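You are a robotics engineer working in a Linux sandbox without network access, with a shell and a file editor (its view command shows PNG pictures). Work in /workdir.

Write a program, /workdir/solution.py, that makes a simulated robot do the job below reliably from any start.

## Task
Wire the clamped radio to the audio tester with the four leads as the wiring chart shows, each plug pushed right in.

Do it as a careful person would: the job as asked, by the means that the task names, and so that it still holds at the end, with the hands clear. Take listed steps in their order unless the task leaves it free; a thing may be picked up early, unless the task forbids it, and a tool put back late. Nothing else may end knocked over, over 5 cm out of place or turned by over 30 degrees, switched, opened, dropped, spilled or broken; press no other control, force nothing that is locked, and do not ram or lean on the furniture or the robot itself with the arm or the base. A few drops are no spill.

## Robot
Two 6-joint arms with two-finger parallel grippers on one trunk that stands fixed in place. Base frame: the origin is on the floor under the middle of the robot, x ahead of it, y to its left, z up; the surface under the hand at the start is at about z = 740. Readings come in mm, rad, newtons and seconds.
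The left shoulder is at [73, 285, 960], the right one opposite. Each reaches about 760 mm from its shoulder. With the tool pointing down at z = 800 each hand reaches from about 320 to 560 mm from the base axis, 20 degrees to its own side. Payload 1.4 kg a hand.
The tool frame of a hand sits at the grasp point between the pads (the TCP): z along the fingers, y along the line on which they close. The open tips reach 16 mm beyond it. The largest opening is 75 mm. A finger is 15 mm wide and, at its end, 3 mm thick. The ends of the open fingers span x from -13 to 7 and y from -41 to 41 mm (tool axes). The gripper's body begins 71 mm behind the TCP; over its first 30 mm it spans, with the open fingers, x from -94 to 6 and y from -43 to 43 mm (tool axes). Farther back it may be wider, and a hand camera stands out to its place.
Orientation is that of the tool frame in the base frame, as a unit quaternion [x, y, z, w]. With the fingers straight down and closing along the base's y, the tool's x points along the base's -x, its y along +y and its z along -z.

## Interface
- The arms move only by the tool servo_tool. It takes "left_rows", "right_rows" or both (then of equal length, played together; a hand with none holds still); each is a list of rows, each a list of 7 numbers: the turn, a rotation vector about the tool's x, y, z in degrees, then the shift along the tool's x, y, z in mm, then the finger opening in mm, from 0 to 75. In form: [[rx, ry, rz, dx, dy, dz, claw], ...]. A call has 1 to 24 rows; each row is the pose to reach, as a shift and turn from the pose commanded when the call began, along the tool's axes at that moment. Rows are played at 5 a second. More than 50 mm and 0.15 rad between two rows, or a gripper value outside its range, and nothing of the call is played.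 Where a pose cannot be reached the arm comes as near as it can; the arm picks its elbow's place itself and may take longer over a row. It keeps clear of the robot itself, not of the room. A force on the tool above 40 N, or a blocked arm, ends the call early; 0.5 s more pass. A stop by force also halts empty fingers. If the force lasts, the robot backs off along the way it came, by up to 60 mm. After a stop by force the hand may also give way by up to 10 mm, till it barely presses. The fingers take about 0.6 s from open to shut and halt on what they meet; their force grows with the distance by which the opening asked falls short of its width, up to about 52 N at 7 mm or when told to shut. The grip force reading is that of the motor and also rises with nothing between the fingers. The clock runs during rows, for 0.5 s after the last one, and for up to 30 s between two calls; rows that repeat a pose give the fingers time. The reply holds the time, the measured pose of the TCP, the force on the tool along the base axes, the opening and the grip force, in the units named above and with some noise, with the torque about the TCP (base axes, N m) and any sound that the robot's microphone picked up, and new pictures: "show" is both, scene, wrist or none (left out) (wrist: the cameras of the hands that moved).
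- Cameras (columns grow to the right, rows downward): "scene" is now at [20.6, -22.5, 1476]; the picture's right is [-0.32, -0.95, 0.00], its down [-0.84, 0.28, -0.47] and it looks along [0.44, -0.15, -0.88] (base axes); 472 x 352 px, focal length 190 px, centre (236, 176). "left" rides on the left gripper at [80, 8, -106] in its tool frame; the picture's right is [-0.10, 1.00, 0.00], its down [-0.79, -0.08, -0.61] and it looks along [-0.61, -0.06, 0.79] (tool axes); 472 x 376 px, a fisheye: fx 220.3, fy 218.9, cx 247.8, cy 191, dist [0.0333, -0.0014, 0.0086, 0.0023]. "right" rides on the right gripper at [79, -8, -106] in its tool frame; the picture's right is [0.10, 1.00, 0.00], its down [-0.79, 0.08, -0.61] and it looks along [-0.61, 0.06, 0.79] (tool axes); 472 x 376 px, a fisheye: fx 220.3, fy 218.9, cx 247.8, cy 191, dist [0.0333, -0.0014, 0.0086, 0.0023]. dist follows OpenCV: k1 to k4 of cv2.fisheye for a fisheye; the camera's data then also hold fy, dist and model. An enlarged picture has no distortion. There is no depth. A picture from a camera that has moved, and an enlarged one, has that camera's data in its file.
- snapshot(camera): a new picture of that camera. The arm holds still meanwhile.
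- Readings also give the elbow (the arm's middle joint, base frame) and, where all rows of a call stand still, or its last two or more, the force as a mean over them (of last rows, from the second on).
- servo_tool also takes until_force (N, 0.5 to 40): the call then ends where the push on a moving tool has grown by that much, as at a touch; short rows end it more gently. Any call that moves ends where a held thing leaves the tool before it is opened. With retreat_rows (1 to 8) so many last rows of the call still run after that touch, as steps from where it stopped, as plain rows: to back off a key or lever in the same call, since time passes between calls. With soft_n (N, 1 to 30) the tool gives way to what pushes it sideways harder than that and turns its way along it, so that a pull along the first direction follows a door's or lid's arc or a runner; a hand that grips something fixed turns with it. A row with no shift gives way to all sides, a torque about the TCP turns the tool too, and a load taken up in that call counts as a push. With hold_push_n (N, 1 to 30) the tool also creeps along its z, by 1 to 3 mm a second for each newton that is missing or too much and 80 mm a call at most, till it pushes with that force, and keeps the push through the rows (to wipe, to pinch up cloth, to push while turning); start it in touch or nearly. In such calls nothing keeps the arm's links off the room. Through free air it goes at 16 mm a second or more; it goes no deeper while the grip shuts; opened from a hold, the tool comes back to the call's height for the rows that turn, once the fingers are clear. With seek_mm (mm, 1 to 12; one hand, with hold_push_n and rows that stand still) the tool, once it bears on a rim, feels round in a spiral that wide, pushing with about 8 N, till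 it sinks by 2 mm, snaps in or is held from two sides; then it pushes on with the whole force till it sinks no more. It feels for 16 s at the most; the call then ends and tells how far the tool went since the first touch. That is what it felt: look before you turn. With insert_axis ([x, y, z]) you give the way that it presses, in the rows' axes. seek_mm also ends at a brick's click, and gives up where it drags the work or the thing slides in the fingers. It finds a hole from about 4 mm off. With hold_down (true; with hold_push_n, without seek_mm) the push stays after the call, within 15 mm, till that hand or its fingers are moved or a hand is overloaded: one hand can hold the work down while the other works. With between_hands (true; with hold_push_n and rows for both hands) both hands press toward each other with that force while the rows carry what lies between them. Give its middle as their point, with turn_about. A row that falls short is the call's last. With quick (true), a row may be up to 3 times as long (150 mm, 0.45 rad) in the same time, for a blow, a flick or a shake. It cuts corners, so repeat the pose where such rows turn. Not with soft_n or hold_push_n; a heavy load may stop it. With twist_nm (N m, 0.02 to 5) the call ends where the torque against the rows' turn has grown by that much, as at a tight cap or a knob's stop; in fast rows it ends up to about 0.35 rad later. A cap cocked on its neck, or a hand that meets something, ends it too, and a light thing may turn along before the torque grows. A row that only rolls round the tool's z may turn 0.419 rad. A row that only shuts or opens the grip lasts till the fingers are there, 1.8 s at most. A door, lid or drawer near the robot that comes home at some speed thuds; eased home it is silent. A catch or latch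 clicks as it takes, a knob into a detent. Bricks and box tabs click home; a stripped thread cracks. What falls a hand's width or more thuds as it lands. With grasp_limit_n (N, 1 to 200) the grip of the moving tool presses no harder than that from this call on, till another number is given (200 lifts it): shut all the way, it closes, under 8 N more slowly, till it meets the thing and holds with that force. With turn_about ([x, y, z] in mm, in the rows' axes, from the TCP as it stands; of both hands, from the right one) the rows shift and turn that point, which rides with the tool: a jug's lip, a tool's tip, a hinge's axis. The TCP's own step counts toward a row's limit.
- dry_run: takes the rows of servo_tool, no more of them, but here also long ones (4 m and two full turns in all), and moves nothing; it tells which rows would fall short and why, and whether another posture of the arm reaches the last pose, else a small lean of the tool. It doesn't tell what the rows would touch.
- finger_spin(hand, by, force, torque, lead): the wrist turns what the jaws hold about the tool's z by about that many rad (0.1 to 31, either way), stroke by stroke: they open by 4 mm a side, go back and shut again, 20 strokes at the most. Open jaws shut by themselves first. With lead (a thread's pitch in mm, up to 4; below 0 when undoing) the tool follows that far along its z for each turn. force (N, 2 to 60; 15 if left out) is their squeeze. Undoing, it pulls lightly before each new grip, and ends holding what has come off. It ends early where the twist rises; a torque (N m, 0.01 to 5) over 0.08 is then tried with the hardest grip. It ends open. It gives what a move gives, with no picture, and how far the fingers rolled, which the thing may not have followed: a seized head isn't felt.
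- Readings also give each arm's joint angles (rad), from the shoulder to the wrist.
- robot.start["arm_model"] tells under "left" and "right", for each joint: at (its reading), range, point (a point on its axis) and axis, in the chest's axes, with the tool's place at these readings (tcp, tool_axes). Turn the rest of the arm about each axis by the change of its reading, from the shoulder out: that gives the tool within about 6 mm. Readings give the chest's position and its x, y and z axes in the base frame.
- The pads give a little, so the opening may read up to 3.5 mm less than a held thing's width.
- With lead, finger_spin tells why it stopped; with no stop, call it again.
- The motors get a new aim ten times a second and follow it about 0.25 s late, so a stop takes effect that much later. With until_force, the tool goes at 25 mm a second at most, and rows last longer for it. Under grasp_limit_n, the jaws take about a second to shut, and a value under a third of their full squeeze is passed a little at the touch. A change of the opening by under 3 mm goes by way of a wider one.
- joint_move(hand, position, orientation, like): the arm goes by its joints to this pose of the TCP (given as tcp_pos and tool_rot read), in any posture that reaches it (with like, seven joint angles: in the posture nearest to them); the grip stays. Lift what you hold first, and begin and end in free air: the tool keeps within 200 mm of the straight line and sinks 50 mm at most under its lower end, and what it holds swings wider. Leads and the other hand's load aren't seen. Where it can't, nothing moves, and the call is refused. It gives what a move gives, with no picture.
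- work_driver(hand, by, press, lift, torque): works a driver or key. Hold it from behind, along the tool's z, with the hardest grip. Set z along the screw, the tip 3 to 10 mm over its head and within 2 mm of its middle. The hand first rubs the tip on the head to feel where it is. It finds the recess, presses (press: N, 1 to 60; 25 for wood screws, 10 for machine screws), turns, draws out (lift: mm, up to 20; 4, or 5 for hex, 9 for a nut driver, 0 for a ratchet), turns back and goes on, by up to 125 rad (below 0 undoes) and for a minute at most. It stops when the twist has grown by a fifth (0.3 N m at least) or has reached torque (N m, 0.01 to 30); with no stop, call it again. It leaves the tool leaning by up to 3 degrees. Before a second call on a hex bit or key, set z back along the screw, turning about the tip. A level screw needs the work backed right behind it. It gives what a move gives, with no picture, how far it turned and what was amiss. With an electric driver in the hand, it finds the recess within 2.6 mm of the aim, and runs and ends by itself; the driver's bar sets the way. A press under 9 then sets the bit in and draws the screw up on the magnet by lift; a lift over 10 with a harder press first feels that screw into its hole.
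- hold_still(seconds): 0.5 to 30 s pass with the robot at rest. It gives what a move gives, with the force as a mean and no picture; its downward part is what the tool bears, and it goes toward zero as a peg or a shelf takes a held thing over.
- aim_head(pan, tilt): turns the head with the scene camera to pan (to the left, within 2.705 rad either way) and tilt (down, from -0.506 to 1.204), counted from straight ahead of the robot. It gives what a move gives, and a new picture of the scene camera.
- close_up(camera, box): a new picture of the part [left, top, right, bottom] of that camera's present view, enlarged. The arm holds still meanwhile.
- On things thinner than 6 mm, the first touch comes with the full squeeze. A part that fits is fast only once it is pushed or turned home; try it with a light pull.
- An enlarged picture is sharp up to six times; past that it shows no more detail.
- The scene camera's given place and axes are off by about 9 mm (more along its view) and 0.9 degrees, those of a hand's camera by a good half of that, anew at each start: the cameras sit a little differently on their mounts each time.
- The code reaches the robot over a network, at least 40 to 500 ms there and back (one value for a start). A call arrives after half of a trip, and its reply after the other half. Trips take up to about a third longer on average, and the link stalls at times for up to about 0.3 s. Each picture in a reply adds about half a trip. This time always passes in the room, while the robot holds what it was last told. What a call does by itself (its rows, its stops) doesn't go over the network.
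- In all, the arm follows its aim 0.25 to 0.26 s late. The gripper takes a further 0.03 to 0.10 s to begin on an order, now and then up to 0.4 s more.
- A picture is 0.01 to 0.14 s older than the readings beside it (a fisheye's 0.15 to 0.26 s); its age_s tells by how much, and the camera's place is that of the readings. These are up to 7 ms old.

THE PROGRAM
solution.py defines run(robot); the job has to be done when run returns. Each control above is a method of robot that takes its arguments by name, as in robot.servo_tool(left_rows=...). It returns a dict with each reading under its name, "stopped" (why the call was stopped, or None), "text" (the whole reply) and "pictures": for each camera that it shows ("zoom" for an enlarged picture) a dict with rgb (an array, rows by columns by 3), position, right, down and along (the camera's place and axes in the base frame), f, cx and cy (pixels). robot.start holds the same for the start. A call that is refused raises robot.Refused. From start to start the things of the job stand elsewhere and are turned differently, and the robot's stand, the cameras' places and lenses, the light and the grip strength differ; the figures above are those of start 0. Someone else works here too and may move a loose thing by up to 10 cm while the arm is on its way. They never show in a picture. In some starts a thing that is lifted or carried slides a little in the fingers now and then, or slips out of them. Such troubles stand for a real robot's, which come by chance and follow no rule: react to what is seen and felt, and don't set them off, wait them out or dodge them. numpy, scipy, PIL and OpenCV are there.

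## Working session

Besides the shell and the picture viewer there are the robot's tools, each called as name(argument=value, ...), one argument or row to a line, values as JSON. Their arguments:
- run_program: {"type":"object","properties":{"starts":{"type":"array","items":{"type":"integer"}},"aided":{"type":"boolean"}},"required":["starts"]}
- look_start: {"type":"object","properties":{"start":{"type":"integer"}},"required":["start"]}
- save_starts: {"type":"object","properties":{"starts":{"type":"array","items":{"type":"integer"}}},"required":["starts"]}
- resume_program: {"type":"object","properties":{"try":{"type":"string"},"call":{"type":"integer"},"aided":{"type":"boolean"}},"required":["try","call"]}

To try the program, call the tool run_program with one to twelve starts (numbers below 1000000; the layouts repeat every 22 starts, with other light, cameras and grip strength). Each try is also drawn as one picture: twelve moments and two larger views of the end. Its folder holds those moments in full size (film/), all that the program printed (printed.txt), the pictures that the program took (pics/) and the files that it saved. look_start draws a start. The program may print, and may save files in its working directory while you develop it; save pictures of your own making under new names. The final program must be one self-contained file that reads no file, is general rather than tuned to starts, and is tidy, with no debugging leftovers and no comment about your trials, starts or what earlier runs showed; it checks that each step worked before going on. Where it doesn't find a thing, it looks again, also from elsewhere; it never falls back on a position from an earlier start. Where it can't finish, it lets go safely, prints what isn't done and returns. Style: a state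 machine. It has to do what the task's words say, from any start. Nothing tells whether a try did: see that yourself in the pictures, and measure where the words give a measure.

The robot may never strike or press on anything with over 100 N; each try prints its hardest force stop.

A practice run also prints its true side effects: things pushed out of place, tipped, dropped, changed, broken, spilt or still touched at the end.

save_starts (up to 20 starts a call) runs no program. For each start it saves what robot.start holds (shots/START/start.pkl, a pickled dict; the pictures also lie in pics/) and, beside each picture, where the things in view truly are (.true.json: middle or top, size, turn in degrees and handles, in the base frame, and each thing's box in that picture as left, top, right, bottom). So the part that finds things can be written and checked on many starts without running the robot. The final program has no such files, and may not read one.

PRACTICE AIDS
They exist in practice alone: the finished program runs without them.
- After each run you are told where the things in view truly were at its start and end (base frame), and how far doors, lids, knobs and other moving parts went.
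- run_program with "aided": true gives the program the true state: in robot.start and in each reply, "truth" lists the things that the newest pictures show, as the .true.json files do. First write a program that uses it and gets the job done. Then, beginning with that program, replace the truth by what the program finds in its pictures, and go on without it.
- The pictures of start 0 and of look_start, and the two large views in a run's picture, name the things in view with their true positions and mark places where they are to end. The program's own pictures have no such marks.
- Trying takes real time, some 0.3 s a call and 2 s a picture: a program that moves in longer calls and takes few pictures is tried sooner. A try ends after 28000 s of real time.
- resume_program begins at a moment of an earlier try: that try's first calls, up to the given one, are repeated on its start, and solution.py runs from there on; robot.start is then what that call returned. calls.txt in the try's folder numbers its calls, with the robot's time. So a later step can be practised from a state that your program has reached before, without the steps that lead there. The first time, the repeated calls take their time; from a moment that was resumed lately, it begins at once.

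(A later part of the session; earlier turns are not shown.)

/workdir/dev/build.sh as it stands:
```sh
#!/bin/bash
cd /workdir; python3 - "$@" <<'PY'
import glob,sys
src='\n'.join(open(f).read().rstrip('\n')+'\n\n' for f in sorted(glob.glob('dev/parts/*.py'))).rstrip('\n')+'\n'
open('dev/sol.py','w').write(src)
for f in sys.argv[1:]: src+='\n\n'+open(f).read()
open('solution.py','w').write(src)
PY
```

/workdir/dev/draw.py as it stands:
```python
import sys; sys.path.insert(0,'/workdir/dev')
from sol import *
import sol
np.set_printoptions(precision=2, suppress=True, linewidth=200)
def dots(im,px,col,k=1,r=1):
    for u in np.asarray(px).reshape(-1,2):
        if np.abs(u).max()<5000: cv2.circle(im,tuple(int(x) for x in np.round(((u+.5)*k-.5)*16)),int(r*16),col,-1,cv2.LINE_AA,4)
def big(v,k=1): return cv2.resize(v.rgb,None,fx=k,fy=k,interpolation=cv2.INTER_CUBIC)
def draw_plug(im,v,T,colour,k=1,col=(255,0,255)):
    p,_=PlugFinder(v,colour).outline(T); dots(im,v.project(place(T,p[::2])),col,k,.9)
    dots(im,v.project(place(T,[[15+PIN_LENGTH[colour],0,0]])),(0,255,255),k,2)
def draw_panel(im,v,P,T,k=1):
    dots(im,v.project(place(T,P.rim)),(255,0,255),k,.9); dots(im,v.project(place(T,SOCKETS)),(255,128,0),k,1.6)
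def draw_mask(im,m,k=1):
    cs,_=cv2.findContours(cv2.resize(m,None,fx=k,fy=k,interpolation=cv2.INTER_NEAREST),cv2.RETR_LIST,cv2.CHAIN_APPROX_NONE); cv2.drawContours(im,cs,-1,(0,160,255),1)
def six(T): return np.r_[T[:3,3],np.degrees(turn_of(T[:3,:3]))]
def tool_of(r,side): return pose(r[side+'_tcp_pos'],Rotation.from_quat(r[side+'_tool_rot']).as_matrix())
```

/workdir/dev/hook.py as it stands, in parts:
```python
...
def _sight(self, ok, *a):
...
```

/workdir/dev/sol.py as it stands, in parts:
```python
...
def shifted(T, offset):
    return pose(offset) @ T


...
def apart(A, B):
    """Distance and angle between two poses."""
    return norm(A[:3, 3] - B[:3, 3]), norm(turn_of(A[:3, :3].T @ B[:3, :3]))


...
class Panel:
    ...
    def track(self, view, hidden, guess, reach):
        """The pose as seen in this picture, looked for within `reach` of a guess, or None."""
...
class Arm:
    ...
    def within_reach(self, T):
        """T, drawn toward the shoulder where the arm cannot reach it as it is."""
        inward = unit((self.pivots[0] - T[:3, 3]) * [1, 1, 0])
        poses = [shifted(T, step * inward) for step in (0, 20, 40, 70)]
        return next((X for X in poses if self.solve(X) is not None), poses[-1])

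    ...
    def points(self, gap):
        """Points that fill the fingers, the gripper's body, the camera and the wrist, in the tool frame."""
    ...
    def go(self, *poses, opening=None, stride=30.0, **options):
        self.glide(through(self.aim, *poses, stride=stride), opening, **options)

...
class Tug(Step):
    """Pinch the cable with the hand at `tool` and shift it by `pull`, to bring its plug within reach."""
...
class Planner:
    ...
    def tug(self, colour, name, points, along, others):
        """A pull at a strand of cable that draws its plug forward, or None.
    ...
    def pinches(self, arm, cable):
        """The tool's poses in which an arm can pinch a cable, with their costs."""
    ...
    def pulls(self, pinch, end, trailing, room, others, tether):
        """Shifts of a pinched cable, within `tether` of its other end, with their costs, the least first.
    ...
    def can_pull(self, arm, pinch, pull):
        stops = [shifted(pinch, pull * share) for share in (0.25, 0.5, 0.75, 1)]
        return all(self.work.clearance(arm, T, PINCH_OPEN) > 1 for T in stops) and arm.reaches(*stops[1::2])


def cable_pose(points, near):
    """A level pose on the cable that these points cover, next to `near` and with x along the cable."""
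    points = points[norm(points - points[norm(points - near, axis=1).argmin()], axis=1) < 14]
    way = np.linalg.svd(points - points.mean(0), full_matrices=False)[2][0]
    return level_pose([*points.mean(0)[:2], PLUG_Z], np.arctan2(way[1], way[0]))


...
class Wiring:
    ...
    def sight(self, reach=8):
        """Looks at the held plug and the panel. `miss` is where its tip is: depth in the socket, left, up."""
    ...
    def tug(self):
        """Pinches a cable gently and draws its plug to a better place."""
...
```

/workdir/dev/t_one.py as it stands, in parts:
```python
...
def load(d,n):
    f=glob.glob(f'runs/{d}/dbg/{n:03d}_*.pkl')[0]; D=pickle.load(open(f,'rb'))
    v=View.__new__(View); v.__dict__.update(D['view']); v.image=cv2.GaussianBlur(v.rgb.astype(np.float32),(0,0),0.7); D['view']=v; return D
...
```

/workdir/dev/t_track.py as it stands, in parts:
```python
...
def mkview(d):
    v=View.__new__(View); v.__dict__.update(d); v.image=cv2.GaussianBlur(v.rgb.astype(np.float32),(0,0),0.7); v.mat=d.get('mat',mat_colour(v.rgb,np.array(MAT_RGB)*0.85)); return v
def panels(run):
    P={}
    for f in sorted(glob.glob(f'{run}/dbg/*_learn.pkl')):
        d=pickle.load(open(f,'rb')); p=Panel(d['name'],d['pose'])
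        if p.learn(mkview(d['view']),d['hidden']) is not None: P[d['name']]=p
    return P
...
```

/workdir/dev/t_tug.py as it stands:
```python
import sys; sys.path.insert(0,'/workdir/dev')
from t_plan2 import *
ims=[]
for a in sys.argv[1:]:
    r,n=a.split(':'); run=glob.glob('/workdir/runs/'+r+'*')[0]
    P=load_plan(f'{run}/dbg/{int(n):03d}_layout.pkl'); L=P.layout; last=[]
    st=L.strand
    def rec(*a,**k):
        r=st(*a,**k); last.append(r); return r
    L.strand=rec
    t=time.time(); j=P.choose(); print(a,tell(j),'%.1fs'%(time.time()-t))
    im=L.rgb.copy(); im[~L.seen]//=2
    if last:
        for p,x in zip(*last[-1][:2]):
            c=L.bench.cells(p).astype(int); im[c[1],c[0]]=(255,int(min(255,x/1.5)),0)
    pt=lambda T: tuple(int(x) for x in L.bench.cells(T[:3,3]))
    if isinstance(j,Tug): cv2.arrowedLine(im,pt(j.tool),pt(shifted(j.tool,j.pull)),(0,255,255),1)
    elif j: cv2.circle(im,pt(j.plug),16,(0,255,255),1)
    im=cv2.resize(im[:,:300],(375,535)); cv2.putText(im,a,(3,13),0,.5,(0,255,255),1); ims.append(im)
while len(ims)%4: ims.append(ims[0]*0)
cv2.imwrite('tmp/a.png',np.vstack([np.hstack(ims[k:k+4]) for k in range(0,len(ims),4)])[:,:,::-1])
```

```bash
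cd /workdir; cat dev/t_track.py | head -40
```

```text
import sys; sys.path.insert(0,'/workdir/dev')
from draw import *
import pickle,glob,os,time
def mkview(d):
    v=View.__new__(View); v.__dict__.update(d); v.image=cv2.GaussianBlur(v.rgb.astype(np.float32),(0,0),0.7); v.mat=d.get('mat',mat_colour(v.rgb,np.array(MAT_RGB)*0.85)); return v
def panels(run):
    P={}
    for f in sorted(glob.glob(f'{run}/dbg/*_learn.pkl')):
        d=pickle.load(open(f,'rb')); p=Panel(d['name'],d['pose'])
        if p.learn(mkview(d['view']),d['hidden']) is not None: P[d['name']]=p
    return P
if __name__=='__main__':
    run=glob.glob('/workdir/runs/'+sys.argv[1]+'*')[0]; P=panels(run); ns=[int(a) for a in sys.argv[2:]]; ims=[]; D=[]
    for f in sorted(glob.glob(f'{run}/dbg/*_sight.pkl')):
        n=int(os.path.basename(f)[:3])
        if ns and n not in ns: continue
        d=pickle.load(open(f,'rb')); v=mkview(d['view']); p=P[d['name']]; p.quality=None
        T=p.track(v,d['hidden'],d['guess'],d['reach']); tip=place(d['tool']@d['grip'],[15+PIN_LENGTH[d['colour']],0,0])
        dd=None if T is None or d['T'] is None else np.r_[place(inv(T),tip)-place(inv(d['T']),tip),six(inv(d['T'])@T)[3:]]
        if dd is not None: D.append(dd)
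        if ns or T is None or d['T'] is None or np.abs(dd).max()>0.8: print(n,d['name'],d['colour'],'OK' if T is not None else 'NONE',p.quality and [round(float(x),2) for x in p.quality],dd if dd is not None else T is not None and six(inv(d['guess'])@T))
        if ns:
            im=v.rgb.copy(); draw_mask(im,d['hidden'])
            dots(im,v.project(place(d['guess'],p.rim)),(0,255,0),1,.7)
            if T is not None: draw_panel(im,v,p,T)
            if hasattr(p,'used') and T is not None: dots(im,v.project(place(T,p.used)),(255,255,0),1,1.5)
            ims.append(im)
    if D: print(len(D),'mean',np.mean(D,0),'std',np.std(D,0))
    if ims:
        from sv import sheet; sheet(ims,3,'a')
```

```bash
cd /workdir; cat > /tmp/e2.py <<'EOF'
import sys; sys.path.insert(0,'dev'); from sub import sub
sub('60_plan',
('''            yield self.tug(colour, name, points, along.max(initial=0) - along, others)
''','''            yield self.tug(colour, name, points, along.max(initial=0) - along, others, cost=2 + 7 * (plug is not None))
'''),
('''    def tug(self, colour, name, points, along, others):''','''    def tug(self, colour, name, points, along, others, cost=2.0):'''),
('''                for cost, pinch in sorted(self.pinches(arm, cable_pose(points, points[k])), key=lambda option: option[0])[:1]:
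                    for rest, pull in self.pulls(pinch, end, along[k], room, others, tethers[k]):
                        if costs[k] + cost + rest < least and self.can_pull(arm, pinch, pull):
                            best, least = Tug(2.0, colour, name, arm, pinch, pull), costs[k] + cost + rest
''','''                for grip, pinch in sorted(self.pinches(arm, cable_pose(points, points[k])), key=lambda option: option[0])[:1]:
                    for rest, pull in self.pulls(pinch, end, along[k], room, others, tethers[k]):
                        if costs[k] + grip + rest < least and self.can_pull(arm, pinch, pull):
                            best, least = Tug(cost, colour, name, arm, pinch, pull), costs[k] + grip + rest
'''))
EOF
python3 /tmp/e2.py; bash dev/build.sh dev/hook.py; python3 dev/t_tug.py 025_start169:85 025_start169:73; cat > /tmp/t4.py <<'EOF'
import sys; sys.path.insert(0,'/workdir/dev')
from t_track import *
np.set_printoptions(precision=1,suppress=True,linewidth=200)
run='runs/025_start163'; P=panels(run)
for f in sorted(glob.glob(f'{run}/dbg/*_sight.pkl')):
    d=pickle.load(open(f,'rb')); n=int(os.path.basename(f)[:3])
    if d['reach']<20: continue
    v=mkview(d['view']); p=P[d['name']]; t=time.time(); T=p.track(v,d['hidden'],d['guess'],44)
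    print(n,d['name'],d['colour'],None if T is None else six(inv(d['guess'])@T),None if d['T'] is None else six(inv(d['guess'])@d['T']),'%.1f'%(time.time()-t))
EOF
python3 /tmp/t4.py
```

```text
025_start169:85 Tug 55.0 black tester left [320. 244.] by [-12. -69.] 2.0s
025_start169:73 Job 45.8 black radio left at [416. 206.] 0 lean 35 roll 0 2.4s
11 tester white [ 3.3  4.3  6.9  1.2 -4.   0. ] [ 3.4  4.3  6.9  1.2 -3.8 -0.1] 0.4
23 radio white [ 3.8 -0.7 10.7  1.8 -4.7  0.1] [ 3.6 -0.7 10.7  1.8 -4.3  0. ] 0.4
37 radio yellow [ 5.3 -0.7 12.4  2.3 -4.7 -0.4] [ 5.2 -0.7 12.4  2.3 -3.7 -0.2] 0.4
50 tester yellow [ 4.6  0.1  8.3  0.3 -3.9 -0. ] [ 4.6  0.1  8.3  0.2 -3.9 -0.1] 0.4
61 tester red [ 3.4  2.2  7.9  0.8 -3.8 -0.1] [ 3.5  2.2  7.9  0.8 -3.8 -0.1] 0.4
73 radio red [ 3.   2.1  7.8  2.6 -3.8 -0.1] [ 2.8  2.1  7.8  2.6 -3.4 -0.1] 0.5
82 radio red [-2.1  2.4  1.1 -0.2 -0.8  0.4] [-2.4  2.4  1.1 -0.2  0.2  0.4] 0.4
91 radio red [-1.8  3.4  1.3  0.3  0.3  0.4] [-1.7  3.4  1.3  0.3  0.2  0.4] 0.4
105 radio black [  1.  -28.8  17.8  -4.4   0.8   0.2] None 0.4
106 radio black [  2.  -29.5  18.   -4.3   0.2   0.7] None 0.4
107 radio black [  0.3 -28.9  16.3  -4.3   0.5   0.4] None 0.4
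114 radio black [  1.  -28.6  16.7  -4.2   0.6   0.3] None 0.4
115 radio black [  1.4 -28.4  16.8  -4.1   0.3   0.5] None 0.4
116 radio black [  0.8 -28.3  14.4  -4.1   0.6   0.6] None 0.4
129 radio black [  2.2 -28.   13.2  -3.6  -0.5   0.7] None 0.4
130 radio black [  2.9 -28.3  14.3  -3.6  -0.3   0.7] None 0.4
131 radio black [  1.9 -27.6  11.1  -3.5  -0.4   0.9] None 0.4
156 radio black [  1.  -29.3  18.5  -4.4   0.6   0.3] None 0.4
157 radio black [  1.2 -29.4  18.4  -4.3   0.2   0.6] None 0.4
158 radio black [ -0.3 -29.1  17.1  -4.3   0.5   0.8] None 0.4
164 tester black [ 4.6 -3.5  8.7  0.1 -0.9  0. ] [ 4.6 -3.5  8.7  0.1 -0.9 -0. ] 0.4
183 radio black [ 3.1  1.4  9.6  2.4 -3.9 -0.1] [ 3.   1.3  9.5  2.4 -2.7 -0.2] 0.4
```

```bash
cd /workdir; cat > /tmp/e3.py <<'EOF'
import sys; sys.path.insert(0,'dev'); from sub import sub
sub('45_panel',('''        spread = np.repeat([0.5, 0.002], 3) * reach
''','''        spread = np.repeat([0.5, 0.002], 3) * min(reach, 24)
'''))
sub('70_machine',
('''    VIEWPOINTS = (((0, 0, 0), 24), ((0, 0, 45), 44), ((-15, 0, 20), 44), ((0, 25, 45), 44), ((0, -25, 45), 44))     # shift, reach
''',''),
('''        for offset, reach in self.VIEWPOINTS:
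            if any(offset):
                arm.go(arm.within_reach(shifted(before, offset)))
            if self.sight(reach):
''','''        for offset in ((0, 0, 0), (0, 0, 16), (0, 0, 45), (0, 25, 30), (0, -25, 30)):
            if any(offset):
                arm.go(arm.within_reach(shifted(before, offset)))
            if self.sight(44):
'''))
EOF
python3 /tmp/e3.py; bash dev/build.sh dev/hook.py; cat > /tmp/t4.py <<'EOF'
import sys; sys.path.insert(0,'/workdir/dev')
from t_track import *
np.set_printoptions(precision=1,suppress=True,linewidth=200)
tot=0;D=[]
for run in sorted(glob.glob('runs/'+sys.argv[1]+'*')):
  if not os.path.isdir(run+'/dbg'): continue
  P=panels(run)
  for f in sorted(glob.glob(f'{run}/dbg/*_sight.pkl')):
    d=pickle.load(open(f,'rb')); n=int(os.path.basename(f)[:3])
    if d['reach']<20: continue
    v=mkview(d['view']); p=P[d['name']]; T=p.track(v,d['hidden'],d['guess'],44); tot+=1
    if T is not None: D.append(six(inv(d['guess'])@T))
    if T is None or d['T'] is None or apart(T,d['T'])[0]>1.5: print(run[5:],n,d['name'],d['colour'],None if T is None else six(inv(d['guess'])@T),None if d['T'] is None else six(inv(d['guess'])@d['T']))
print(tot,np.percentile(D,[0,2,50,98,100],axis=0))
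EOF
(python3 /tmp/t4.py 025 > /tmp/o1 &  python3 /tmp/t4.py 024 > /tmp/o2; wait); grep -v start163 /tmp/o1; cat /tmp/o2
```

```text
025_start157 85 radio black [ -1.5 -25.2   7.6  -2.5   0.2  -3.3] None
025_start157 86 radio black [ -1.6 -25.1   7.9  -2.4   1.9  -3.3] None
025_start165 35 radio white [ 6.2 -2.7  9.6  4.7 -3.7 -3.5] [ 8.3 -2.5 11.1  3.2 -0.7 -2.5]
116 [[ -5.  -29.5 -17.4  -4.4  -5.1  -6. ]
 [ -4.3 -29.2 -11.8  -4.3  -4.5  -5.2]
 [  1.2  -0.7   1.8   0.3  -0.9  -0.1]
 [  8.2   8.   18.    4.3   1.2   4.6]
 [ 10.4   9.9  18.5   5.4   1.9   4.7]]
103 [[ -7.7 -22.9 -15.9  -4.3  -5.7  -6.3]
 [ -4.5 -21.3 -12.9  -3.6  -5.1  -6. ]
 [  1.1   1.1   2.2   0.6  -1.4  -0.1]
 [  6.1   6.4  15.7   4.1   1.7   2.7]
 [  8.2   8.4  17.    5.2   2.2   3.1]]
```

```bash
cd /workdir; bash dev/brief.sh 025_start165 | cut -c1-220; bash dev/brief.sh 025_start173 | cut -c1-220; grep -n -B8 -A3 "!! grasp" runs/025_start165/log.txt | cut -c1-200 | head -50;  grep -n -B8 -A12 "!! push" runs/025_start173/log.txt | cut -c1-200 | head -50
```

```text
== 025_start165
18.4 [5] yellow right -> radio lean 30 roll -21 at [455.  -72.1] 90 |~b~~~b~~~b h~...E.P.* [stop].. OK
97.5 [17] yellow right -> tester lean 30 roll 0 at [ 438.5 -519.1] -78 |bbb h.....~.E.P*. OK
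149.2 [30] white right -> radio lean 25 roll 0 at [416.  -91.6] 90 |~b~bb h.....E.P.* [stop].. OK
212.6 [44] white right -> tester lean 30 roll 0 at [ 390.5 -390.1] -60 |bbb h...E.P.* [stop].. OK
266.3 [56] red right -> tester lean 30 roll 0 at [ 396.5 -535.6] -78 |b~bb h.....E.P*. OK
315.1 [68] red right -> radio lean 30 roll 0 at [302.  -25.6] 90 |~~bb~~~b h....E.P*. OK
378.1 [79] tug black left [519.5 101.8] by [-200.    0.] | shut 3.2 2.7
419.4 [82] tug black left [443.   39.9] by [-150.    0.] | shut 3.6 0.3 !!tug no cable is between the fingers
451.6 [84] black right -> radio lean 35 roll 7 at [524.   82.4] 6 |bb [stop] !!grasp stopped in row 2 (right hand): the force on the t
480.4 [87] black left -> radio lean 35 roll 0 at [525.5  83.9] 12 |bbb h...E.< h...E.P*. OK
541.6 [102] black left -> tester RELAY lean 25 roll -21 spot [358.5  91.9] 34 at [591.5  26.9] 12 |bbbb shut 17.6 11.1 laid
581.0 [107] black right -> tester lean 35 roll 0 at [356.   91.4] 36 |bbb h...E.P. [stop].* [stop]~.. OK w1.0 y1.0 b1.0 r1.0 w1.0 y1.0 b1.0 r1.0
642.6 END seated 8 rounds 15 calls 414 pics 175 real 1343 cpu 151
== 025_start173
21.9 [4] tug red right [ 458.2 -165.4] by [ -19.1 -108.3] | shut 1.7 48.6
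63.3 [6] red right -> radio lean 35 roll -21 at [477.3  25.6] 78 |bbbb h....E.P*. OK
121.8 [18] red right -> tester lean 25 roll 0 at [ 433.8 -374.9] -72 |~bbb h....E.P*. OK
177.8 [29] white right -> radio lean 25 roll 0 at [399.3 -91.4] 90 |b~bb h...E.P.*. OK
239.4 [40] white right -> tester lean 25 roll 0 at [ 391.8 -286.4] -66 |bbb h...E.P*. OK
291.4 [50] yellow right -> tester lean 25 roll 0 at [ 385.8 -331.4] -78 |bbb h...E.P*. OK
344.4 [60] yellow right -> radio lean 35 roll 0 at [322.8  72.1] 90 |bb~b h.....E.P.*. OK
409.9 [73] black left -> radio lean 35 roll 7 at [502.8 199.6] -30 |bbb h....E.P.*. OK
474.5 [86] black right -> tester lean 35 roll 21 at [474.3 144.1] -18 |bbbbb h...E.< h....E.P. [stop] !!push stopped in row 10 (right hand): the force on the t
557.3 [104] black right -> tester lean 30 roll 0 at [ 411.3 -329.9] -48 |bbb h...E.< h.....E.< !!back_off the plug does not go in
627.8 [120] black right -> tester lean 35 roll 0 at [ 415.8 -325.4] -36 |bbb h~....E.P*. OK y1.0 y1.0 b1.0 w1.0 w1.0 r1.0 r1.0 b1.0
683.3 END seated 8 rounds 14 calls 411 pics 170 real 1391 cpu 139
147- 441.1   stopped in row 9 (left hand): the force on the tool changed by as much as w
148- 443.8   shut 3.6 0.3
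149- 443.8 !! tug Interrupted no cable is between the fingers
150- 443.8 RECOVER
151- 451.6 [84] JOB black right -> radio cost 47.3 lean 35 roll 7 at [524.   82.4] 6 true 544 80 747 yaw 8 tilt 90
152- 466.8   [85] bench  q 0.83 0.88 at [535.1  99.5 757.4] 6 rel [  6.5  17.  -58.9   4.8  -2.1   0.3]  true 544 80 747 yaw 8 tilt 90
153- 469.1   [86] bench  q 0.93 0.95 at [529.1  94.5 758.9] 6 rel [ -4.9  -4.3 -17.    6.2  -2.2  -0.2]  true 544 80 747 yaw 8 tilt 90
154- 470.6   stopped in row 2 (right hand): the force on the tool passed its limit at 40
155: 470.6 !! grasp Interrupted stopped in row 2 (right hand): the force on the tool passed its limit at 40 N (the readings are from after the stop); the commanded pose is now the measured one
156- 470.6 RECOVER
157- 480.4 [87] JOB black left -> radio cost 48.2 lean 35 roll 0 at [525.5  83.9] 12 true 544 80 747 yaw 8 tilt 90
158- 494.9   [88] bench  q 0.83 0.89 at [532.4  82.1 741.7] 6 rel [  6.7   0.7 -72.7   0.7   2.2  -5.8]  true 544 80 747 yaw 8 tilt 90
154- 527.7   [99] miss [-16.3  -1.9  -0.2] tilt [0.3 0.1 0. ] true 451 -325 785 yaw 0 tilt 99
155- 530.0   [100] miss [-6.  -2.5  2.6] tilt [ 0.2 -0.2 -0.2] true 461 -325 787 yaw -1 tilt 99
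156- 531.7   [101] miss [-5.4 -0.3  2. ] tilt [-0.2  0.2  0.2] true 463 -323 788 yaw 0 tilt 99
157- 531.7 ENTER
158- 535.5   [102] miss [ 8.6  0.8 -3.3] tilt [0.3 1.3 0.1] true 476 -323 782 yaw 0 tilt 97
159- 535.5 PUSH
160- 539.6   [103] miss [14.1  0.5 -3.7] tilt [0.6 2.6 0.3] true 482 -323 783 yaw 0 tilt 96
161- 543.0   stopped in row 10 (right hand): the force on the tool passed its limit at 4
162: 543.0 !! push Interrupted stopped in row 10 (right hand): the force on the tool passed its limit at 40 N (the readings are from after the stop); the commanded pose is now the measured on
163- 543.0 RECOVER
164- 549.0   stopped in row 7 (right hand): the force on the tool changed by as much as 
165- 557.3 [104] JOB black right -> tester cost 53.1 lean 30 roll 0 at [ 411.3 -329.9] -48 true 418 -336 747 yaw 58 tilt 90
166- 571.3   [105] bench  q 0.67 0.74 at [ 414.5 -329.4  742.1] -52 rel [ -2.3  -5.1 -71.3   1.5   0.5  -3.9]  true 418 -336 747 yaw 58 tilt 90
167- 574.2   [106] bench  q 0.87 0.85 at [ 414.3 -329.3  742.3] -54 rel [ -1.1  -4.  -19.1   0.7  -0.9  -2.3]  true 418 -336 747 yaw 58 tilt 90
168- 575.9   [107] bench  q 0.97 0.98 at [ 412.6 -329.4  744.6] -53 rel [-2.  -2.3  1.8  0.9 -0.7  0.5]  true 418 -336 747 yaw 58 tilt 90
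169- 578.8   shut 14.8 11.1
170- 582.2   gap 13.9
171- 584.6   [108] hand  q 0.65 0.57 at [ 387.3 -323.3  822.7] -0 rel [-2.4  0.1  3.9 -0.  -0.6 -0.2] [-0.4  2.1] true 399 -322 819 yaw -87 tilt 68
172- 586.4   [109] miss [-30.5   3.6   2.2] tilt [-1.4 -0.5  4.3] true 437 -323 787 yaw 51 tilt 91
173- 588.7   [110] miss [-16.4  -0.9   0.5] tilt [-0.1  0.3  0.1] true 451 -324 786 yaw 130 tilt 90
174- 590.8   [111] miss [-7.4 -1.7  1.6] tilt [ 0.1  0.1 -0.2] true 459 -324 787 yaw 134 tilt 91
```

run_program(
  starts=[163,169,170,300,301,302,303,304,305,306,307,311],
  aided=true,
)

```text
start 163: the program ran to its end; ended at 473 s after 355 calls; force stops 0; side effects: none; picture: runs/029_start163/film.png
truly, at the start (base frame, mm): black lead middle [338.0, 168.0, 742.0]; black plug middle [489.0, 263.0, 747.0], turned -68.0 degrees; black plug middle [512.0, 207.0, 747.0], turned -68.0 degrees; red lead middle [273.0, -181.0, 743.0]; red plug middle [291.0, 73.0, 747.0], turned -4.0 degrees; red plug middle [256.0, -435.0, 747.0], turned 176.0 degrees; yellow lead middle [361.0, -219.0, 743.0]; yellow plug middle [350.0, -3.0, 747.0], turned 3.0 degrees; yellow plug middle [371.0, -436.0, 747.0], turned -177.0 degrees; white lead middle [412.0, -75.0, 743.0]; white plug middle [426.0, 96.0, 747.0], turned -5.0 degrees; white plug middle [397.0, -246.0, 747.0], turned 175.0 degrees; wiring chart middle [727.0, -194.0, 913.0], turned -91.0 degrees
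truly, at the end (base frame, mm): black lead middle [320.0, -106.0, 759.0]; black plug middle [447.0, -273.0, 786.0], turned -90.0 degrees; black plug middle [447.0, 61.0, 786.0], turned -90.0 degrees; red lead middle [335.0, -66.0, 759.0]; red plug middle [436.0, 103.0, 785.0], turned -90.0 degrees; red plug middle [436.0, -189.0, 785.0], turned -90.0 degrees; yellow lead middle [339.0, -118.0, 759.0]; yellow plug middle [439.0, -23.0, 786.0], turned -90.0 degrees; yellow plug middle [439.0, -231.0, 786.0], turned -90.0 degrees; white lead middle [356.0, -60.0, 764.0]; white plug middle [439.0, 19.0, 786.0], turned -90.0 degrees; white plug middle [439.0, -147.0, 786.0], turned -90.0 degrees

start 169: the program ran to its end; ended at 659 s after 387 calls; force stops 0; side effects: none; picture: runs/029_start169/film.png
truly, at the start (base frame, mm): black lead middle [453.0, 332.0, 725.0]; black plug middle [621.0, 282.0, 748.0], turned -117.0 degrees; black plug middle [593.0, 228.0, 747.0], turned -117.0 degrees; red lead middle [397.0, -93.0, 743.0]; red plug middle [390.0, 161.0, 747.0], turned 2.0 degrees; red plug middle [405.0, -348.0, 747.0], turned -178.0 degrees; yellow lead middle [271.0, -192.0, 743.0]; yellow plug middle [314.0, 21.0, 747.0], turned -11.0 degrees; yellow plug middle [228.0, -405.0, 747.0], turned 169.0 degrees; white lead middle [319.0, -128.0, 743.0]; white plug middle [358.0, 39.0, 747.0], turned -17.0 degrees; white plug middle [302.0, -299.0, 747.0], turned 180.0 degrees; wiring chart middle [697.0, -206.0, 913.0], turned -103.0 degrees
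truly, at the end (base frame, mm): black lead middle [320.0, -104.0, 759.0]; black plug middle [447.0, -273.0, 786.0], turned -90.0 degrees; black plug middle [447.0, 61.0, 786.0], turned -90.0 degrees; red lead middle [329.0, -24.0, 758.0]; red plug middle [437.0, 103.0, 785.0], turned -90.0 degrees; red plug middle [436.0, -189.0, 785.0], turned -91.0 degrees; yellow lead middle [335.0, -121.0, 759.0]; yellow plug middle [438.0, -23.0, 786.0], turned -90.0 degrees; yellow plug middle [439.0, -231.0, 785.0], turned -91.0 degrees; white lead middle [356.0, -68.0, 763.0]; white plug middle [438.0, 19.0, 785.0], turned -90.0 degrees; white plug middle [439.0, -147.0, 786.0], turned -90.0 degrees
TUG: stopped in row 3 (left hand): the held thing left the tool; the commanded pose is now the measured one
TUG: stopped in row 3 (left hand): the held thing left the tool; the commanded pose is now the measured one

start 170: the program ran to its end; ended at 571 s after 346 calls; force stops 0; side effects: none; picture: runs/029_start170/film.png
truly, at the start (base frame, mm): black lead middle [500.0, 170.0, 742.0]; black plug middle [676.0, 146.0, 747.0], turned -107.0 degrees; black plug middle [658.0, 89.0, 747.0], turned -107.0 degrees; red lead middle [355.0, -212.0, 743.0]; red plug middle [349.0, 33.0, 747.0], turned 22.0 degrees; red plug middle [324.0, -463.0, 747.0], turned -177.0 degrees; yellow lead middle [382.0, -253.0, 744.0]; yellow plug middle [306.0, -55.0, 747.0], turned 20.0 degrees; yellow plug middle [405.0, -459.0, 747.0], turned -174.0 degrees; white lead middle [455.0, -296.0, 743.0]; white plug middle [427.0, -127.0, 747.0], turned 9.0 degrees; white plug middle [483.0, -466.0, 747.0], turned -171.0 degrees; top tool cabinet drawer middle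 [607.0, 650.0, 872.0], slid to 0.0 (shut 0.0, open 375.0)
truly, at the end (base frame, mm): black lead middle [371.0, -204.0, 761.0]; black plug middle [496.0, -373.0, 786.0], turned -90.0 degrees; black plug middle [497.0, -39.0, 786.0], turned -90.0 degrees; red lead middle [374.0, -140.0, 759.0]; red plug middle [487.0, 3.0, 786.0], turned -90.0 degrees; red plug middle [487.0, -289.0, 786.0], turned -90.0 degrees; yellow lead middle [386.0, -222.0, 760.0]; yellow plug middle [489.0, -123.0, 785.0], turned -90.0 degrees; yellow plug middle [489.0, -331.0, 786.0], turned -90.0 degrees; white lead middle [405.0, -162.0, 764.0]; white plug middle [488.0, -81.0, 786.0], turned -90.0 degrees; white plug middle [489.0, -247.0, 785.0], turned -90.0 degrees
truly, parts that move: top tool cabinet drawer slides from 0 (shut) to 375 (open) mm: 0 at the start, 0 to 0 on the way, 0 at the end

start 300: the program ran to its end; ended at 742 s after 478 calls; force stops 0; side effects: none; picture: runs/029_start300/film.png
truly, at the start (base frame, mm): black lead middle [537.0, 188.0, 742.0]; black plug middle [681.0, 160.0, 747.0], turned -83.0 degrees; red lead middle [290.0, -167.0, 743.0]; red plug middle [271.0, 86.0, 747.0], turned 4.0 degrees; red plug middle [308.0, -419.0, 747.0], turned -175.0 degrees; yellow lead middle [319.0, -56.0, 743.0]; yellow plug middle [364.0, 155.0, 747.0], turned -13.0 degrees; yellow plug middle [268.0, -265.0, 747.0], turned 169.0 degrees; white lead middle [416.0, -22.0, 743.0]; white plug middle [414.0, 150.0, 747.0], turned 1.0 degrees; white plug middle [418.0, -194.0, 747.0], turned -179.0 degrees; wiring chart middle [703.0, -184.0, 913.0], turned -96.0 degrees
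truly, at the end (base frame, mm): black lead middle [329.0, -88.0, 760.0]; black plug middle [447.0, -273.0, 786.0], turned -90.0 degrees; black plug middle [447.0, 61.0, 786.0], turned -90.0 degrees; red lead middle [337.0, -63.0, 757.0]; red plug middle [436.0, 103.0, 785.0], turned -90.0 degrees; red plug middle [436.0, -189.0, 785.0], turned -90.0 degrees; yellow lead middle [339.0, -127.0, 758.0]; yellow plug middle [439.0, -23.0, 786.0], turned -90.0 degrees; yellow plug middle [439.0, -231.0, 786.0], turned -90.0 degrees; white lead middle [356.0, -62.0, 763.0]; white plug middle [439.0, 19.0, 786.0], turned -90.0 degrees; white plug middle [439.0, -147.0, 785.0], turned -90.0 degrees

start 301: the program ran to its end; ended at 543 s after 333 calls; force stops 0; side effects: none; picture: runs/029_start301/film.png
truly, at the start (base frame, mm): black lead middle [453.0, 332.0, 725.0]; black plug middle [621.0, 282.0, 748.0], turned -117.0 degrees; black plug middle [593.0, 228.0, 747.0], turned -117.0 degrees; red lead middle [397.0, -93.0, 743.0]; red plug middle [390.0, 161.0, 747.0], turned 2.0 degrees; red plug middle [405.0, -348.0, 747.0], turned -178.0 degrees; yellow lead middle [271.0, -192.0, 743.0]; yellow plug middle [314.0, 21.0, 747.0], turned -11.0 degrees; yellow plug middle [228.0, -405.0, 747.0], turned 169.0 degrees; white lead middle [319.0, -128.0, 743.0]; white plug middle [358.0, 39.0, 747.0], turned -17.0 degrees; white plug middle [302.0, -299.0, 747.0], turned 180.0 degrees; wiring chart middle [697.0, -206.0, 913.0], turned -103.0 degrees
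truly, at the end (base frame, mm): black lead middle [299.0, -93.0, 765.0]; black plug middle [447.0, -273.0, 786.0], turned -69.0 degrees; black plug middle [447.0, 61.0, 786.0], turned -121.0 degrees; red lead middle [329.0, -26.0, 758.0]; red plug middle [436.0, 103.0, 785.0], turned -90.0 degrees; red plug middle [436.0, -189.0, 785.0], turned -89.0 degrees; yellow lead middle [335.0, -124.0, 761.0]; yellow plug middle [439.0, -23.0, 786.0], turned -90.0 degrees; yellow plug middle [439.0, -231.0, 786.0], turned -90.0 degrees; white lead middle [356.0, -70.0, 765.0]; white plug middle [438.0, 19.0, 786.0], turned -90.0 degrees; white plug middle [439.0, -147.0, 786.0], turned -90.0 degrees

start 302: the program ran to its end; ended at 760 s after 461 calls; force stops 0; side effects: none; picture: runs/029_start302/film.png
truly, at the start (base frame, mm): black lead middle [500.0, 170.0, 742.0]; black plug middle [676.0, 146.0, 747.0], turned -107.0 degrees; black plug middle [658.0, 89.0, 747.0], turned -107.0 degrees; red lead middle [355.0, -212.0, 743.0]; red plug middle [349.0, 33.0, 747.0], turned 22.0 degrees; red plug middle [324.0, -463.0, 747.0], turned -177.0 degrees; yellow lead middle [382.0, -253.0, 744.0]; yellow plug middle [306.0, -55.0, 747.0], turned 20.0 degrees; yellow plug middle [405.0, -459.0, 747.0], turned -174.0 degrees; white lead middle [455.0, -296.0, 743.0]; white plug middle [427.0, -127.0, 747.0], turned 9.0 degrees; white plug middle [483.0, -466.0, 747.0], turned -171.0 degrees
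truly, at the end (base frame, mm): black lead middle [379.0, -207.0, 765.0]; black plug middle [497.0, -39.0, 786.0], turned -90.0 degrees; black plug middle [496.0, -373.0, 786.0], turned -90.0 degrees; red lead middle [376.0, -148.0, 758.0]; red plug middle [487.0, 3.0, 785.0], turned -90.0 degrees; red plug middle [486.0, -289.0, 785.0], turned -90.0 degrees; yellow lead middle [385.0, -222.0, 760.0]; yellow plug middle [488.0, -123.0, 786.0], turned -90.0 degrees; yellow plug middle [489.0, -331.0, 786.0], turned -90.0 degrees; white lead middle [405.0, -162.0, 764.0]; white plug middle [488.0, -81.0, 786.0], turned -90.0 degrees; white plug middle [489.0, -247.0, 785.0], turned -90.0 degrees
TUG: no cable is between the fingers
GRASP: the fingers do not get down to the plug

start 303: the program ran to its end; ended at 502 s after 312 calls; force stops 0; side effects: none; picture: runs/029_start303/film.png
truly, at the start (base frame, mm): black lead middle [440.0, 272.0, 732.0]; black plug middle [604.0, 206.0, 747.0], turned -122.0 degrees; black plug middle [572.0, 155.0, 747.0], turned -122.0 degrees; red lead middle [379.0, -131.0, 743.0]; red plug middle [388.0, 122.0, 747.0], turned 0.0 degrees; red plug middle [374.0, -385.0, 747.0], turned 177.0 degrees; yellow lead middle [380.0, -103.0, 743.0]; yellow plug middle [343.0, 110.0, 747.0], turned 9.0 degrees; yellow plug middle [416.0, -316.0, 747.0], turned -171.0 degrees; white lead middle [363.0, -212.0, 744.0]; white plug middle [396.0, -44.0, 748.0], turned -14.0 degrees; white plug middle [339.0, -382.0, 747.0], turned 171.0 degrees; top tool cabinet drawer middle [557.0, 700.0, 872.0], slid to 0.0 (shut 0.0, open 375.0); wiring chart middle [722.0, -73.0, 913.0], turned -85.0 degrees; second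 tool cabinet drawer middle [557.0, 700.0, 779.0], slid to 0.0 (shut 0.0, open 375.0)
truly, at the end (base frame, mm): black lead middle [356.0, -160.0, 771.0]; black plug middle [447.0, -323.0, 786.0], turned -90.0 degrees; black plug middle [447.0, 11.0, 786.0], turned -89.0 degrees; red lead middle [333.0, -115.0, 756.0]; red plug middle [437.0, 53.0, 785.0], turned -90.0 degrees; red plug middle [436.0, -239.0, 785.0], turned -90.0 degrees; yellow lead middle [343.0, -155.0, 758.0]; yellow plug middle [438.0, -73.0, 786.0], turned -90.0 degrees; yellow plug middle [439.0, -281.0, 786.0], turned -90.0 degrees; white lead middle [356.0, -110.0, 763.0]; white plug middle [439.0, -31.0, 786.0], turned -90.0 degrees; white plug middle [439.0, -197.0, 786.0], turned -90.0 degrees
truly, parts that move: top tool cabinet drawer slides from 0 (shut) to 375 (open) mm: 0 at the start, 0 to 0 on the way, 0 at the end; second tool cabinet drawer slides from 0 (shut) to 375 (open) mm: 0 at the start, 0 to 0 on the way, 0 at the end

start 304: the program ran to its end; ended at 439 s after 311 calls; force stops 0; side effects: none; picture: runs/029_start304/film.png
truly, at the start (base frame, mm): black lead middle [312.0, 15.0, 742.0]; black plug middle [480.0, 74.0, 747.0], turned -80.0 degrees; black plug middle [490.0, 15.0, 747.0], turned -80.0 degrees; red lead middle [298.0, -233.0, 743.0]; red plug middle [282.0, 21.0, 747.0], turned 4.0 degrees; red plug middle [314.0, -488.0, 747.0], turned -176.0 degrees; yellow lead middle [386.0, -280.0, 743.0]; yellow plug middle [373.0, -63.0, 747.0], turned 4.0 degrees; yellow plug middle [400.0, -497.0, 747.0], turned -176.0 degrees; white lead middle [438.0, -232.0, 743.0]; white plug middle [413.0, -61.0, 747.0],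 turned 8.0 degrees; white plug middle [463.0, -402.0, 747.0], turned -172.0 degrees; top tool cabinet drawer middle [607.0, 600.0, 872.0], slid to 0.0 (shut 0.0, open 375.0); second tool cabinet drawer middle [607.0, 600.0, 779.0], slid to 0.0 (shut 0.0, open 375.0)
truly, at the end (base frame, mm): black lead middle [378.0, -257.0, 764.0]; black plug middle [496.0, -89.0, 786.0], turned -90.0 degrees; black plug middle [497.0, -423.0, 786.0], turned -90.0 degrees; red lead middle [374.0, -191.0, 757.0]; red plug middle [486.0, -47.0, 785.0], turned -91.0 degrees; red plug middle [486.0, -339.0, 785.0], turned -90.0 degrees; yellow lead middle [385.0, -273.0, 759.0]; yellow plug middle [488.0, -173.0, 785.0], turned -90.0 degrees; yellow plug middle [489.0, -381.0, 786.0], turned -90.0 degrees; white lead middle [405.0, -210.0, 764.0]; white plug middle [487.0, -131.0, 785.0], turned -90.0 degrees; white plug middle [489.0, -297.0, 786.0], turned -90.0 degrees
truly, parts that move: top tool cabinet drawer slides from 0 (shut) to 375 (open) mm: 0 at the start, 0 to 0 on the way, 0 at the end; second tool cabinet drawer slides from 0 (shut) to 375 (open) mm: 0 at the start, 0 to 0 on the way, 0 at the end

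start 305: the program ran to its end; ended at 555 s after 330 calls; force stops 1, the hardest at 40 N; side effects: none; picture: runs/029_start305/film.png
truly, at the start (base frame, mm): black lead middle [342.0, 251.0, 739.0]; black plug middle [511.0, 197.0, 747.0], turned -117.0 degrees; black plug middle [484.0, 144.0, 747.0], turned -117.0 degrees; red lead middle [467.0, -223.0, 743.0]; red plug middle [479.0, 31.0, 747.0], turned -3.0 degrees; red plug middle [455.0, -478.0, 747.0], turned 177.0 degrees; yellow lead middle [355.0, -125.0, 743.0]; yellow plug middle [320.0, 90.0, 747.0], turned 9.0 degrees; yellow plug middle [390.0, -339.0, 747.0], turned -171.0 degrees; white lead middle [402.0, -263.0, 743.0]; white plug middle [400.0, -91.0, 747.0], turned 1.0 degrees; white plug middle [403.0, -435.0, 747.0], turned -179.0 degrees; top tool cabinet drawer middle [607.0, 700.0, 872.0], slid to 0.0 (shut 0.0, open 375.0)
truly, at the end (base frame, mm): black lead middle [379.0, -155.0, 763.0]; black plug middle [497.0, 11.0, 786.0], turned -90.0 degrees; black plug middle [497.0, -323.0, 786.0], turned -90.0 degrees; red lead middle [383.0, -79.0, 756.0]; red plug middle [486.0, 53.0, 785.0], turned -90.0 degrees; red plug middle [486.0, -239.0, 785.0], turned -90.0 degrees; yellow lead middle [385.0, -172.0, 759.0]; yellow plug middle [489.0, -73.0, 785.0], turned -90.0 degrees; yellow plug middle [489.0, -281.0, 786.0], turned -90.0 degrees; white lead middle [406.0, -112.0, 762.0]; white plug middle [489.0, -31.0, 786.0], turned -90.0 degrees; white plug middle [489.0, -197.0, 786.0], turned -90.0 degrees
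truly, parts that move: top tool cabinet drawer slides from 0 (shut) to 375 (open) mm: 0 at the start, 0 to 0 on the way, 0 at the end
GRASP: stopped in row 1 (right hand): the force on the tool passed its limit at 40 N (the readings are from after the stop); the commanded pose is now the measured one

start 306: the program ran to its end; ended at 807 s after 485 calls; force stops 0; side effects: none; picture: runs/029_start306/film.png
truly, at the start (base frame, mm): black lead middle [366.0, 297.0, 741.0]; black plug middle [535.0, 240.0, 747.0], turned -118.0 degrees; black plug middle [506.0, 187.0, 747.0], turned -118.0 degrees; red lead middle [422.0, -190.0, 744.0]; red plug middle [470.0, 56.0, 747.0], turned -5.0 degrees; red plug middle [381.0, -439.0, 747.0], turned 169.0 degrees; yellow lead middle [400.0, -134.0, 743.0]; yellow plug middle [380.0, 82.0, 747.0], turned 5.0 degrees; yellow plug middle [419.0, -350.0, 748.0], turned -175.0 degrees; white lead middle [438.0, -74.0, 743.0]; white plug middle [431.0, 95.0, 747.0], turned -5.0 degrees; white plug middle [449.0, -244.0, 747.0], turned 176.0 degrees; wiring chart middle [764.0, -125.0, 913.0], turned -89.0 degrees
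truly, at the end (base frame, mm): black lead middle [367.0, -110.0, 758.0]; black plug middle [496.0, -273.0, 786.0], turned -90.0 degrees; black plug middle [497.0, 61.0, 786.0], turned -90.0 degrees; red lead middle [393.0, -71.0, 755.0]; red plug middle [487.0, 103.0, 786.0], turned -90.0 degrees; red plug middle [486.0, -189.0, 785.0], turned -90.0 degrees; yellow lead middle [385.0, -123.0, 760.0]; yellow plug middle [488.0, -23.0, 786.0], turned -90.0 degrees; yellow plug middle [489.0, -231.0, 786.0], turned -90.0 degrees; white lead middle [408.0, -68.0, 760.0]; white plug middle [489.0, 19.0, 786.0], turned -90.0 degrees; white plug middle [488.0, -147.0, 786.0], turned -90.0 degrees

start 307: the program ran to its end; ended at 567 s after 402 calls; force stops 0; side effects: none; picture: runs/029_start307/film.png
truly, at the start (base frame, mm): black lead middle [463.0, 184.0, 742.0]; black plug middle [638.0, 151.0, 747.0], turned -110.0 degrees; black plug middle [617.0, 95.0, 747.0], turned -110.0 degrees; red lead middle [338.0, -186.0, 743.0]; red plug middle [334.0, 68.0, 747.0], turned 1.0 degrees; red plug middle [341.0, -441.0, 747.0], turned -179.0 degrees; yellow lead middle [381.0, -212.0, 743.0]; yellow plug middle [366.0, 4.0, 747.0], turned 4.0 degrees; yellow plug middle [395.0, -429.0, 747.0], turned -176.0 degrees; white lead middle [460.0, -259.0, 743.0]; white plug middle [447.0, -88.0, 747.0], turned 4.0 degrees; white plug middle [473.0, -431.0, 747.0], turned -176.0 degrees; top tool cabinet drawer middle [607.0, 650.0, 872.0], slid to 0.0 (shut 0.0, open 375.0); second tool cabinet drawer middle [607.0, 650.0, 779.0], slid to 0.0 (shut 0.0, open 375.0)
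truly, at the end (base frame, mm): black lead middle [378.0, -205.0, 764.0]; black plug middle [496.0, -39.0, 786.0], turned -90.0 degrees; black plug middle [497.0, -373.0, 786.0], turned -90.0 degrees; red lead middle [374.0, -142.0, 759.0]; red plug middle [487.0, 3.0, 786.0], turned -90.0 degrees; red plug middle [486.0, -289.0, 785.0], turned -90.0 degrees; yellow lead middle [386.0, -223.0, 760.0]; yellow plug middle [489.0, -123.0, 786.0], turned -90.0 degrees; yellow plug middle [489.0, -331.0, 786.0], turned -90.0 degrees; white lead middle [406.0, -161.0, 764.0]; white plug middle [489.0, -81.0, 785.0], turned -90.0 degrees; white plug middle [489.0, -247.0, 786.0], turned -90.0 degrees
truly, parts that move: top tool cabinet drawer slides from 0 (shut) to 375 (open) mm: 0 at the start, 0 to 0 on the way, 0 at the end; second tool cabinet drawer slides from 0 (shut) to 375 (open) mm: 0 at the start, 0 to 0 on the way, 0 at the end

start 311: the program ran to its end; ended at 578 s after 402 calls; force stops 0; side effects: none; picture: runs/029_start311/film.png
truly, at the start (base frame, mm): black lead middle [527.0, 297.0, 740.0]; black plug middle [695.0, 237.0, 747.0], turned -119.0 degrees; black plug middle [666.0, 185.0, 747.0], turned -119.0 degrees; red lead middle [414.0, -85.0, 743.0]; red plug middle [397.0, 166.0, 747.0], turned 2.0 degrees; red plug middle [419.0, -335.0, 747.0], turned 176.0 degrees; yellow lead middle [412.0, -199.0, 744.0]; yellow plug middle [432.0, 15.0, 747.0], turned 2.0 degrees; yellow plug middle [395.0, -415.0, 747.0], turned 175.0 degrees; white lead middle [376.0, -115.0, 743.0]; white plug middle [379.0, 57.0, 747.0], turned -1.0 degrees; white plug middle [373.0, -287.0, 747.0], turned 179.0 degrees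; top tool cabinet drawer middle [557.0, 750.0, 872.0], slid to 0.0 (shut 0.0, open 375.0)
truly, at the end (base frame, mm): black lead middle [328.0, -103.0, 769.0]; black plug middle [447.0, 61.0, 786.0], turned -90.0 degrees; black plug middle [447.0, -273.0, 786.0], turned -62.0 degrees; red lead middle [331.0, -29.0, 757.0]; red plug middle [436.0, 103.0, 786.0], turned -90.0 degrees; red plug middle [436.0, -189.0, 785.0], turned -90.0 degrees; yellow lead middle [349.0, -132.0, 760.0]; yellow plug middle [439.0, -23.0, 786.0], turned -90.0 degrees; yellow plug middle [439.0, -231.0, 786.0], turned -90.0 degrees; white lead middle [357.0, -69.0, 761.0]; white plug middle [439.0, 19.0, 786.0], turned -90.0 degrees; white plug middle [439.0, -147.0, 785.0], turned -90.0 degrees
truly, parts that move: top tool cabinet drawer slides from 0 (shut) to 375 (open) mm: 0 at the start, 0 to 0 on the way, 0 at the end
TUG: no cable is between the fingers
CARRY: the plug is not seen in the fingers
```

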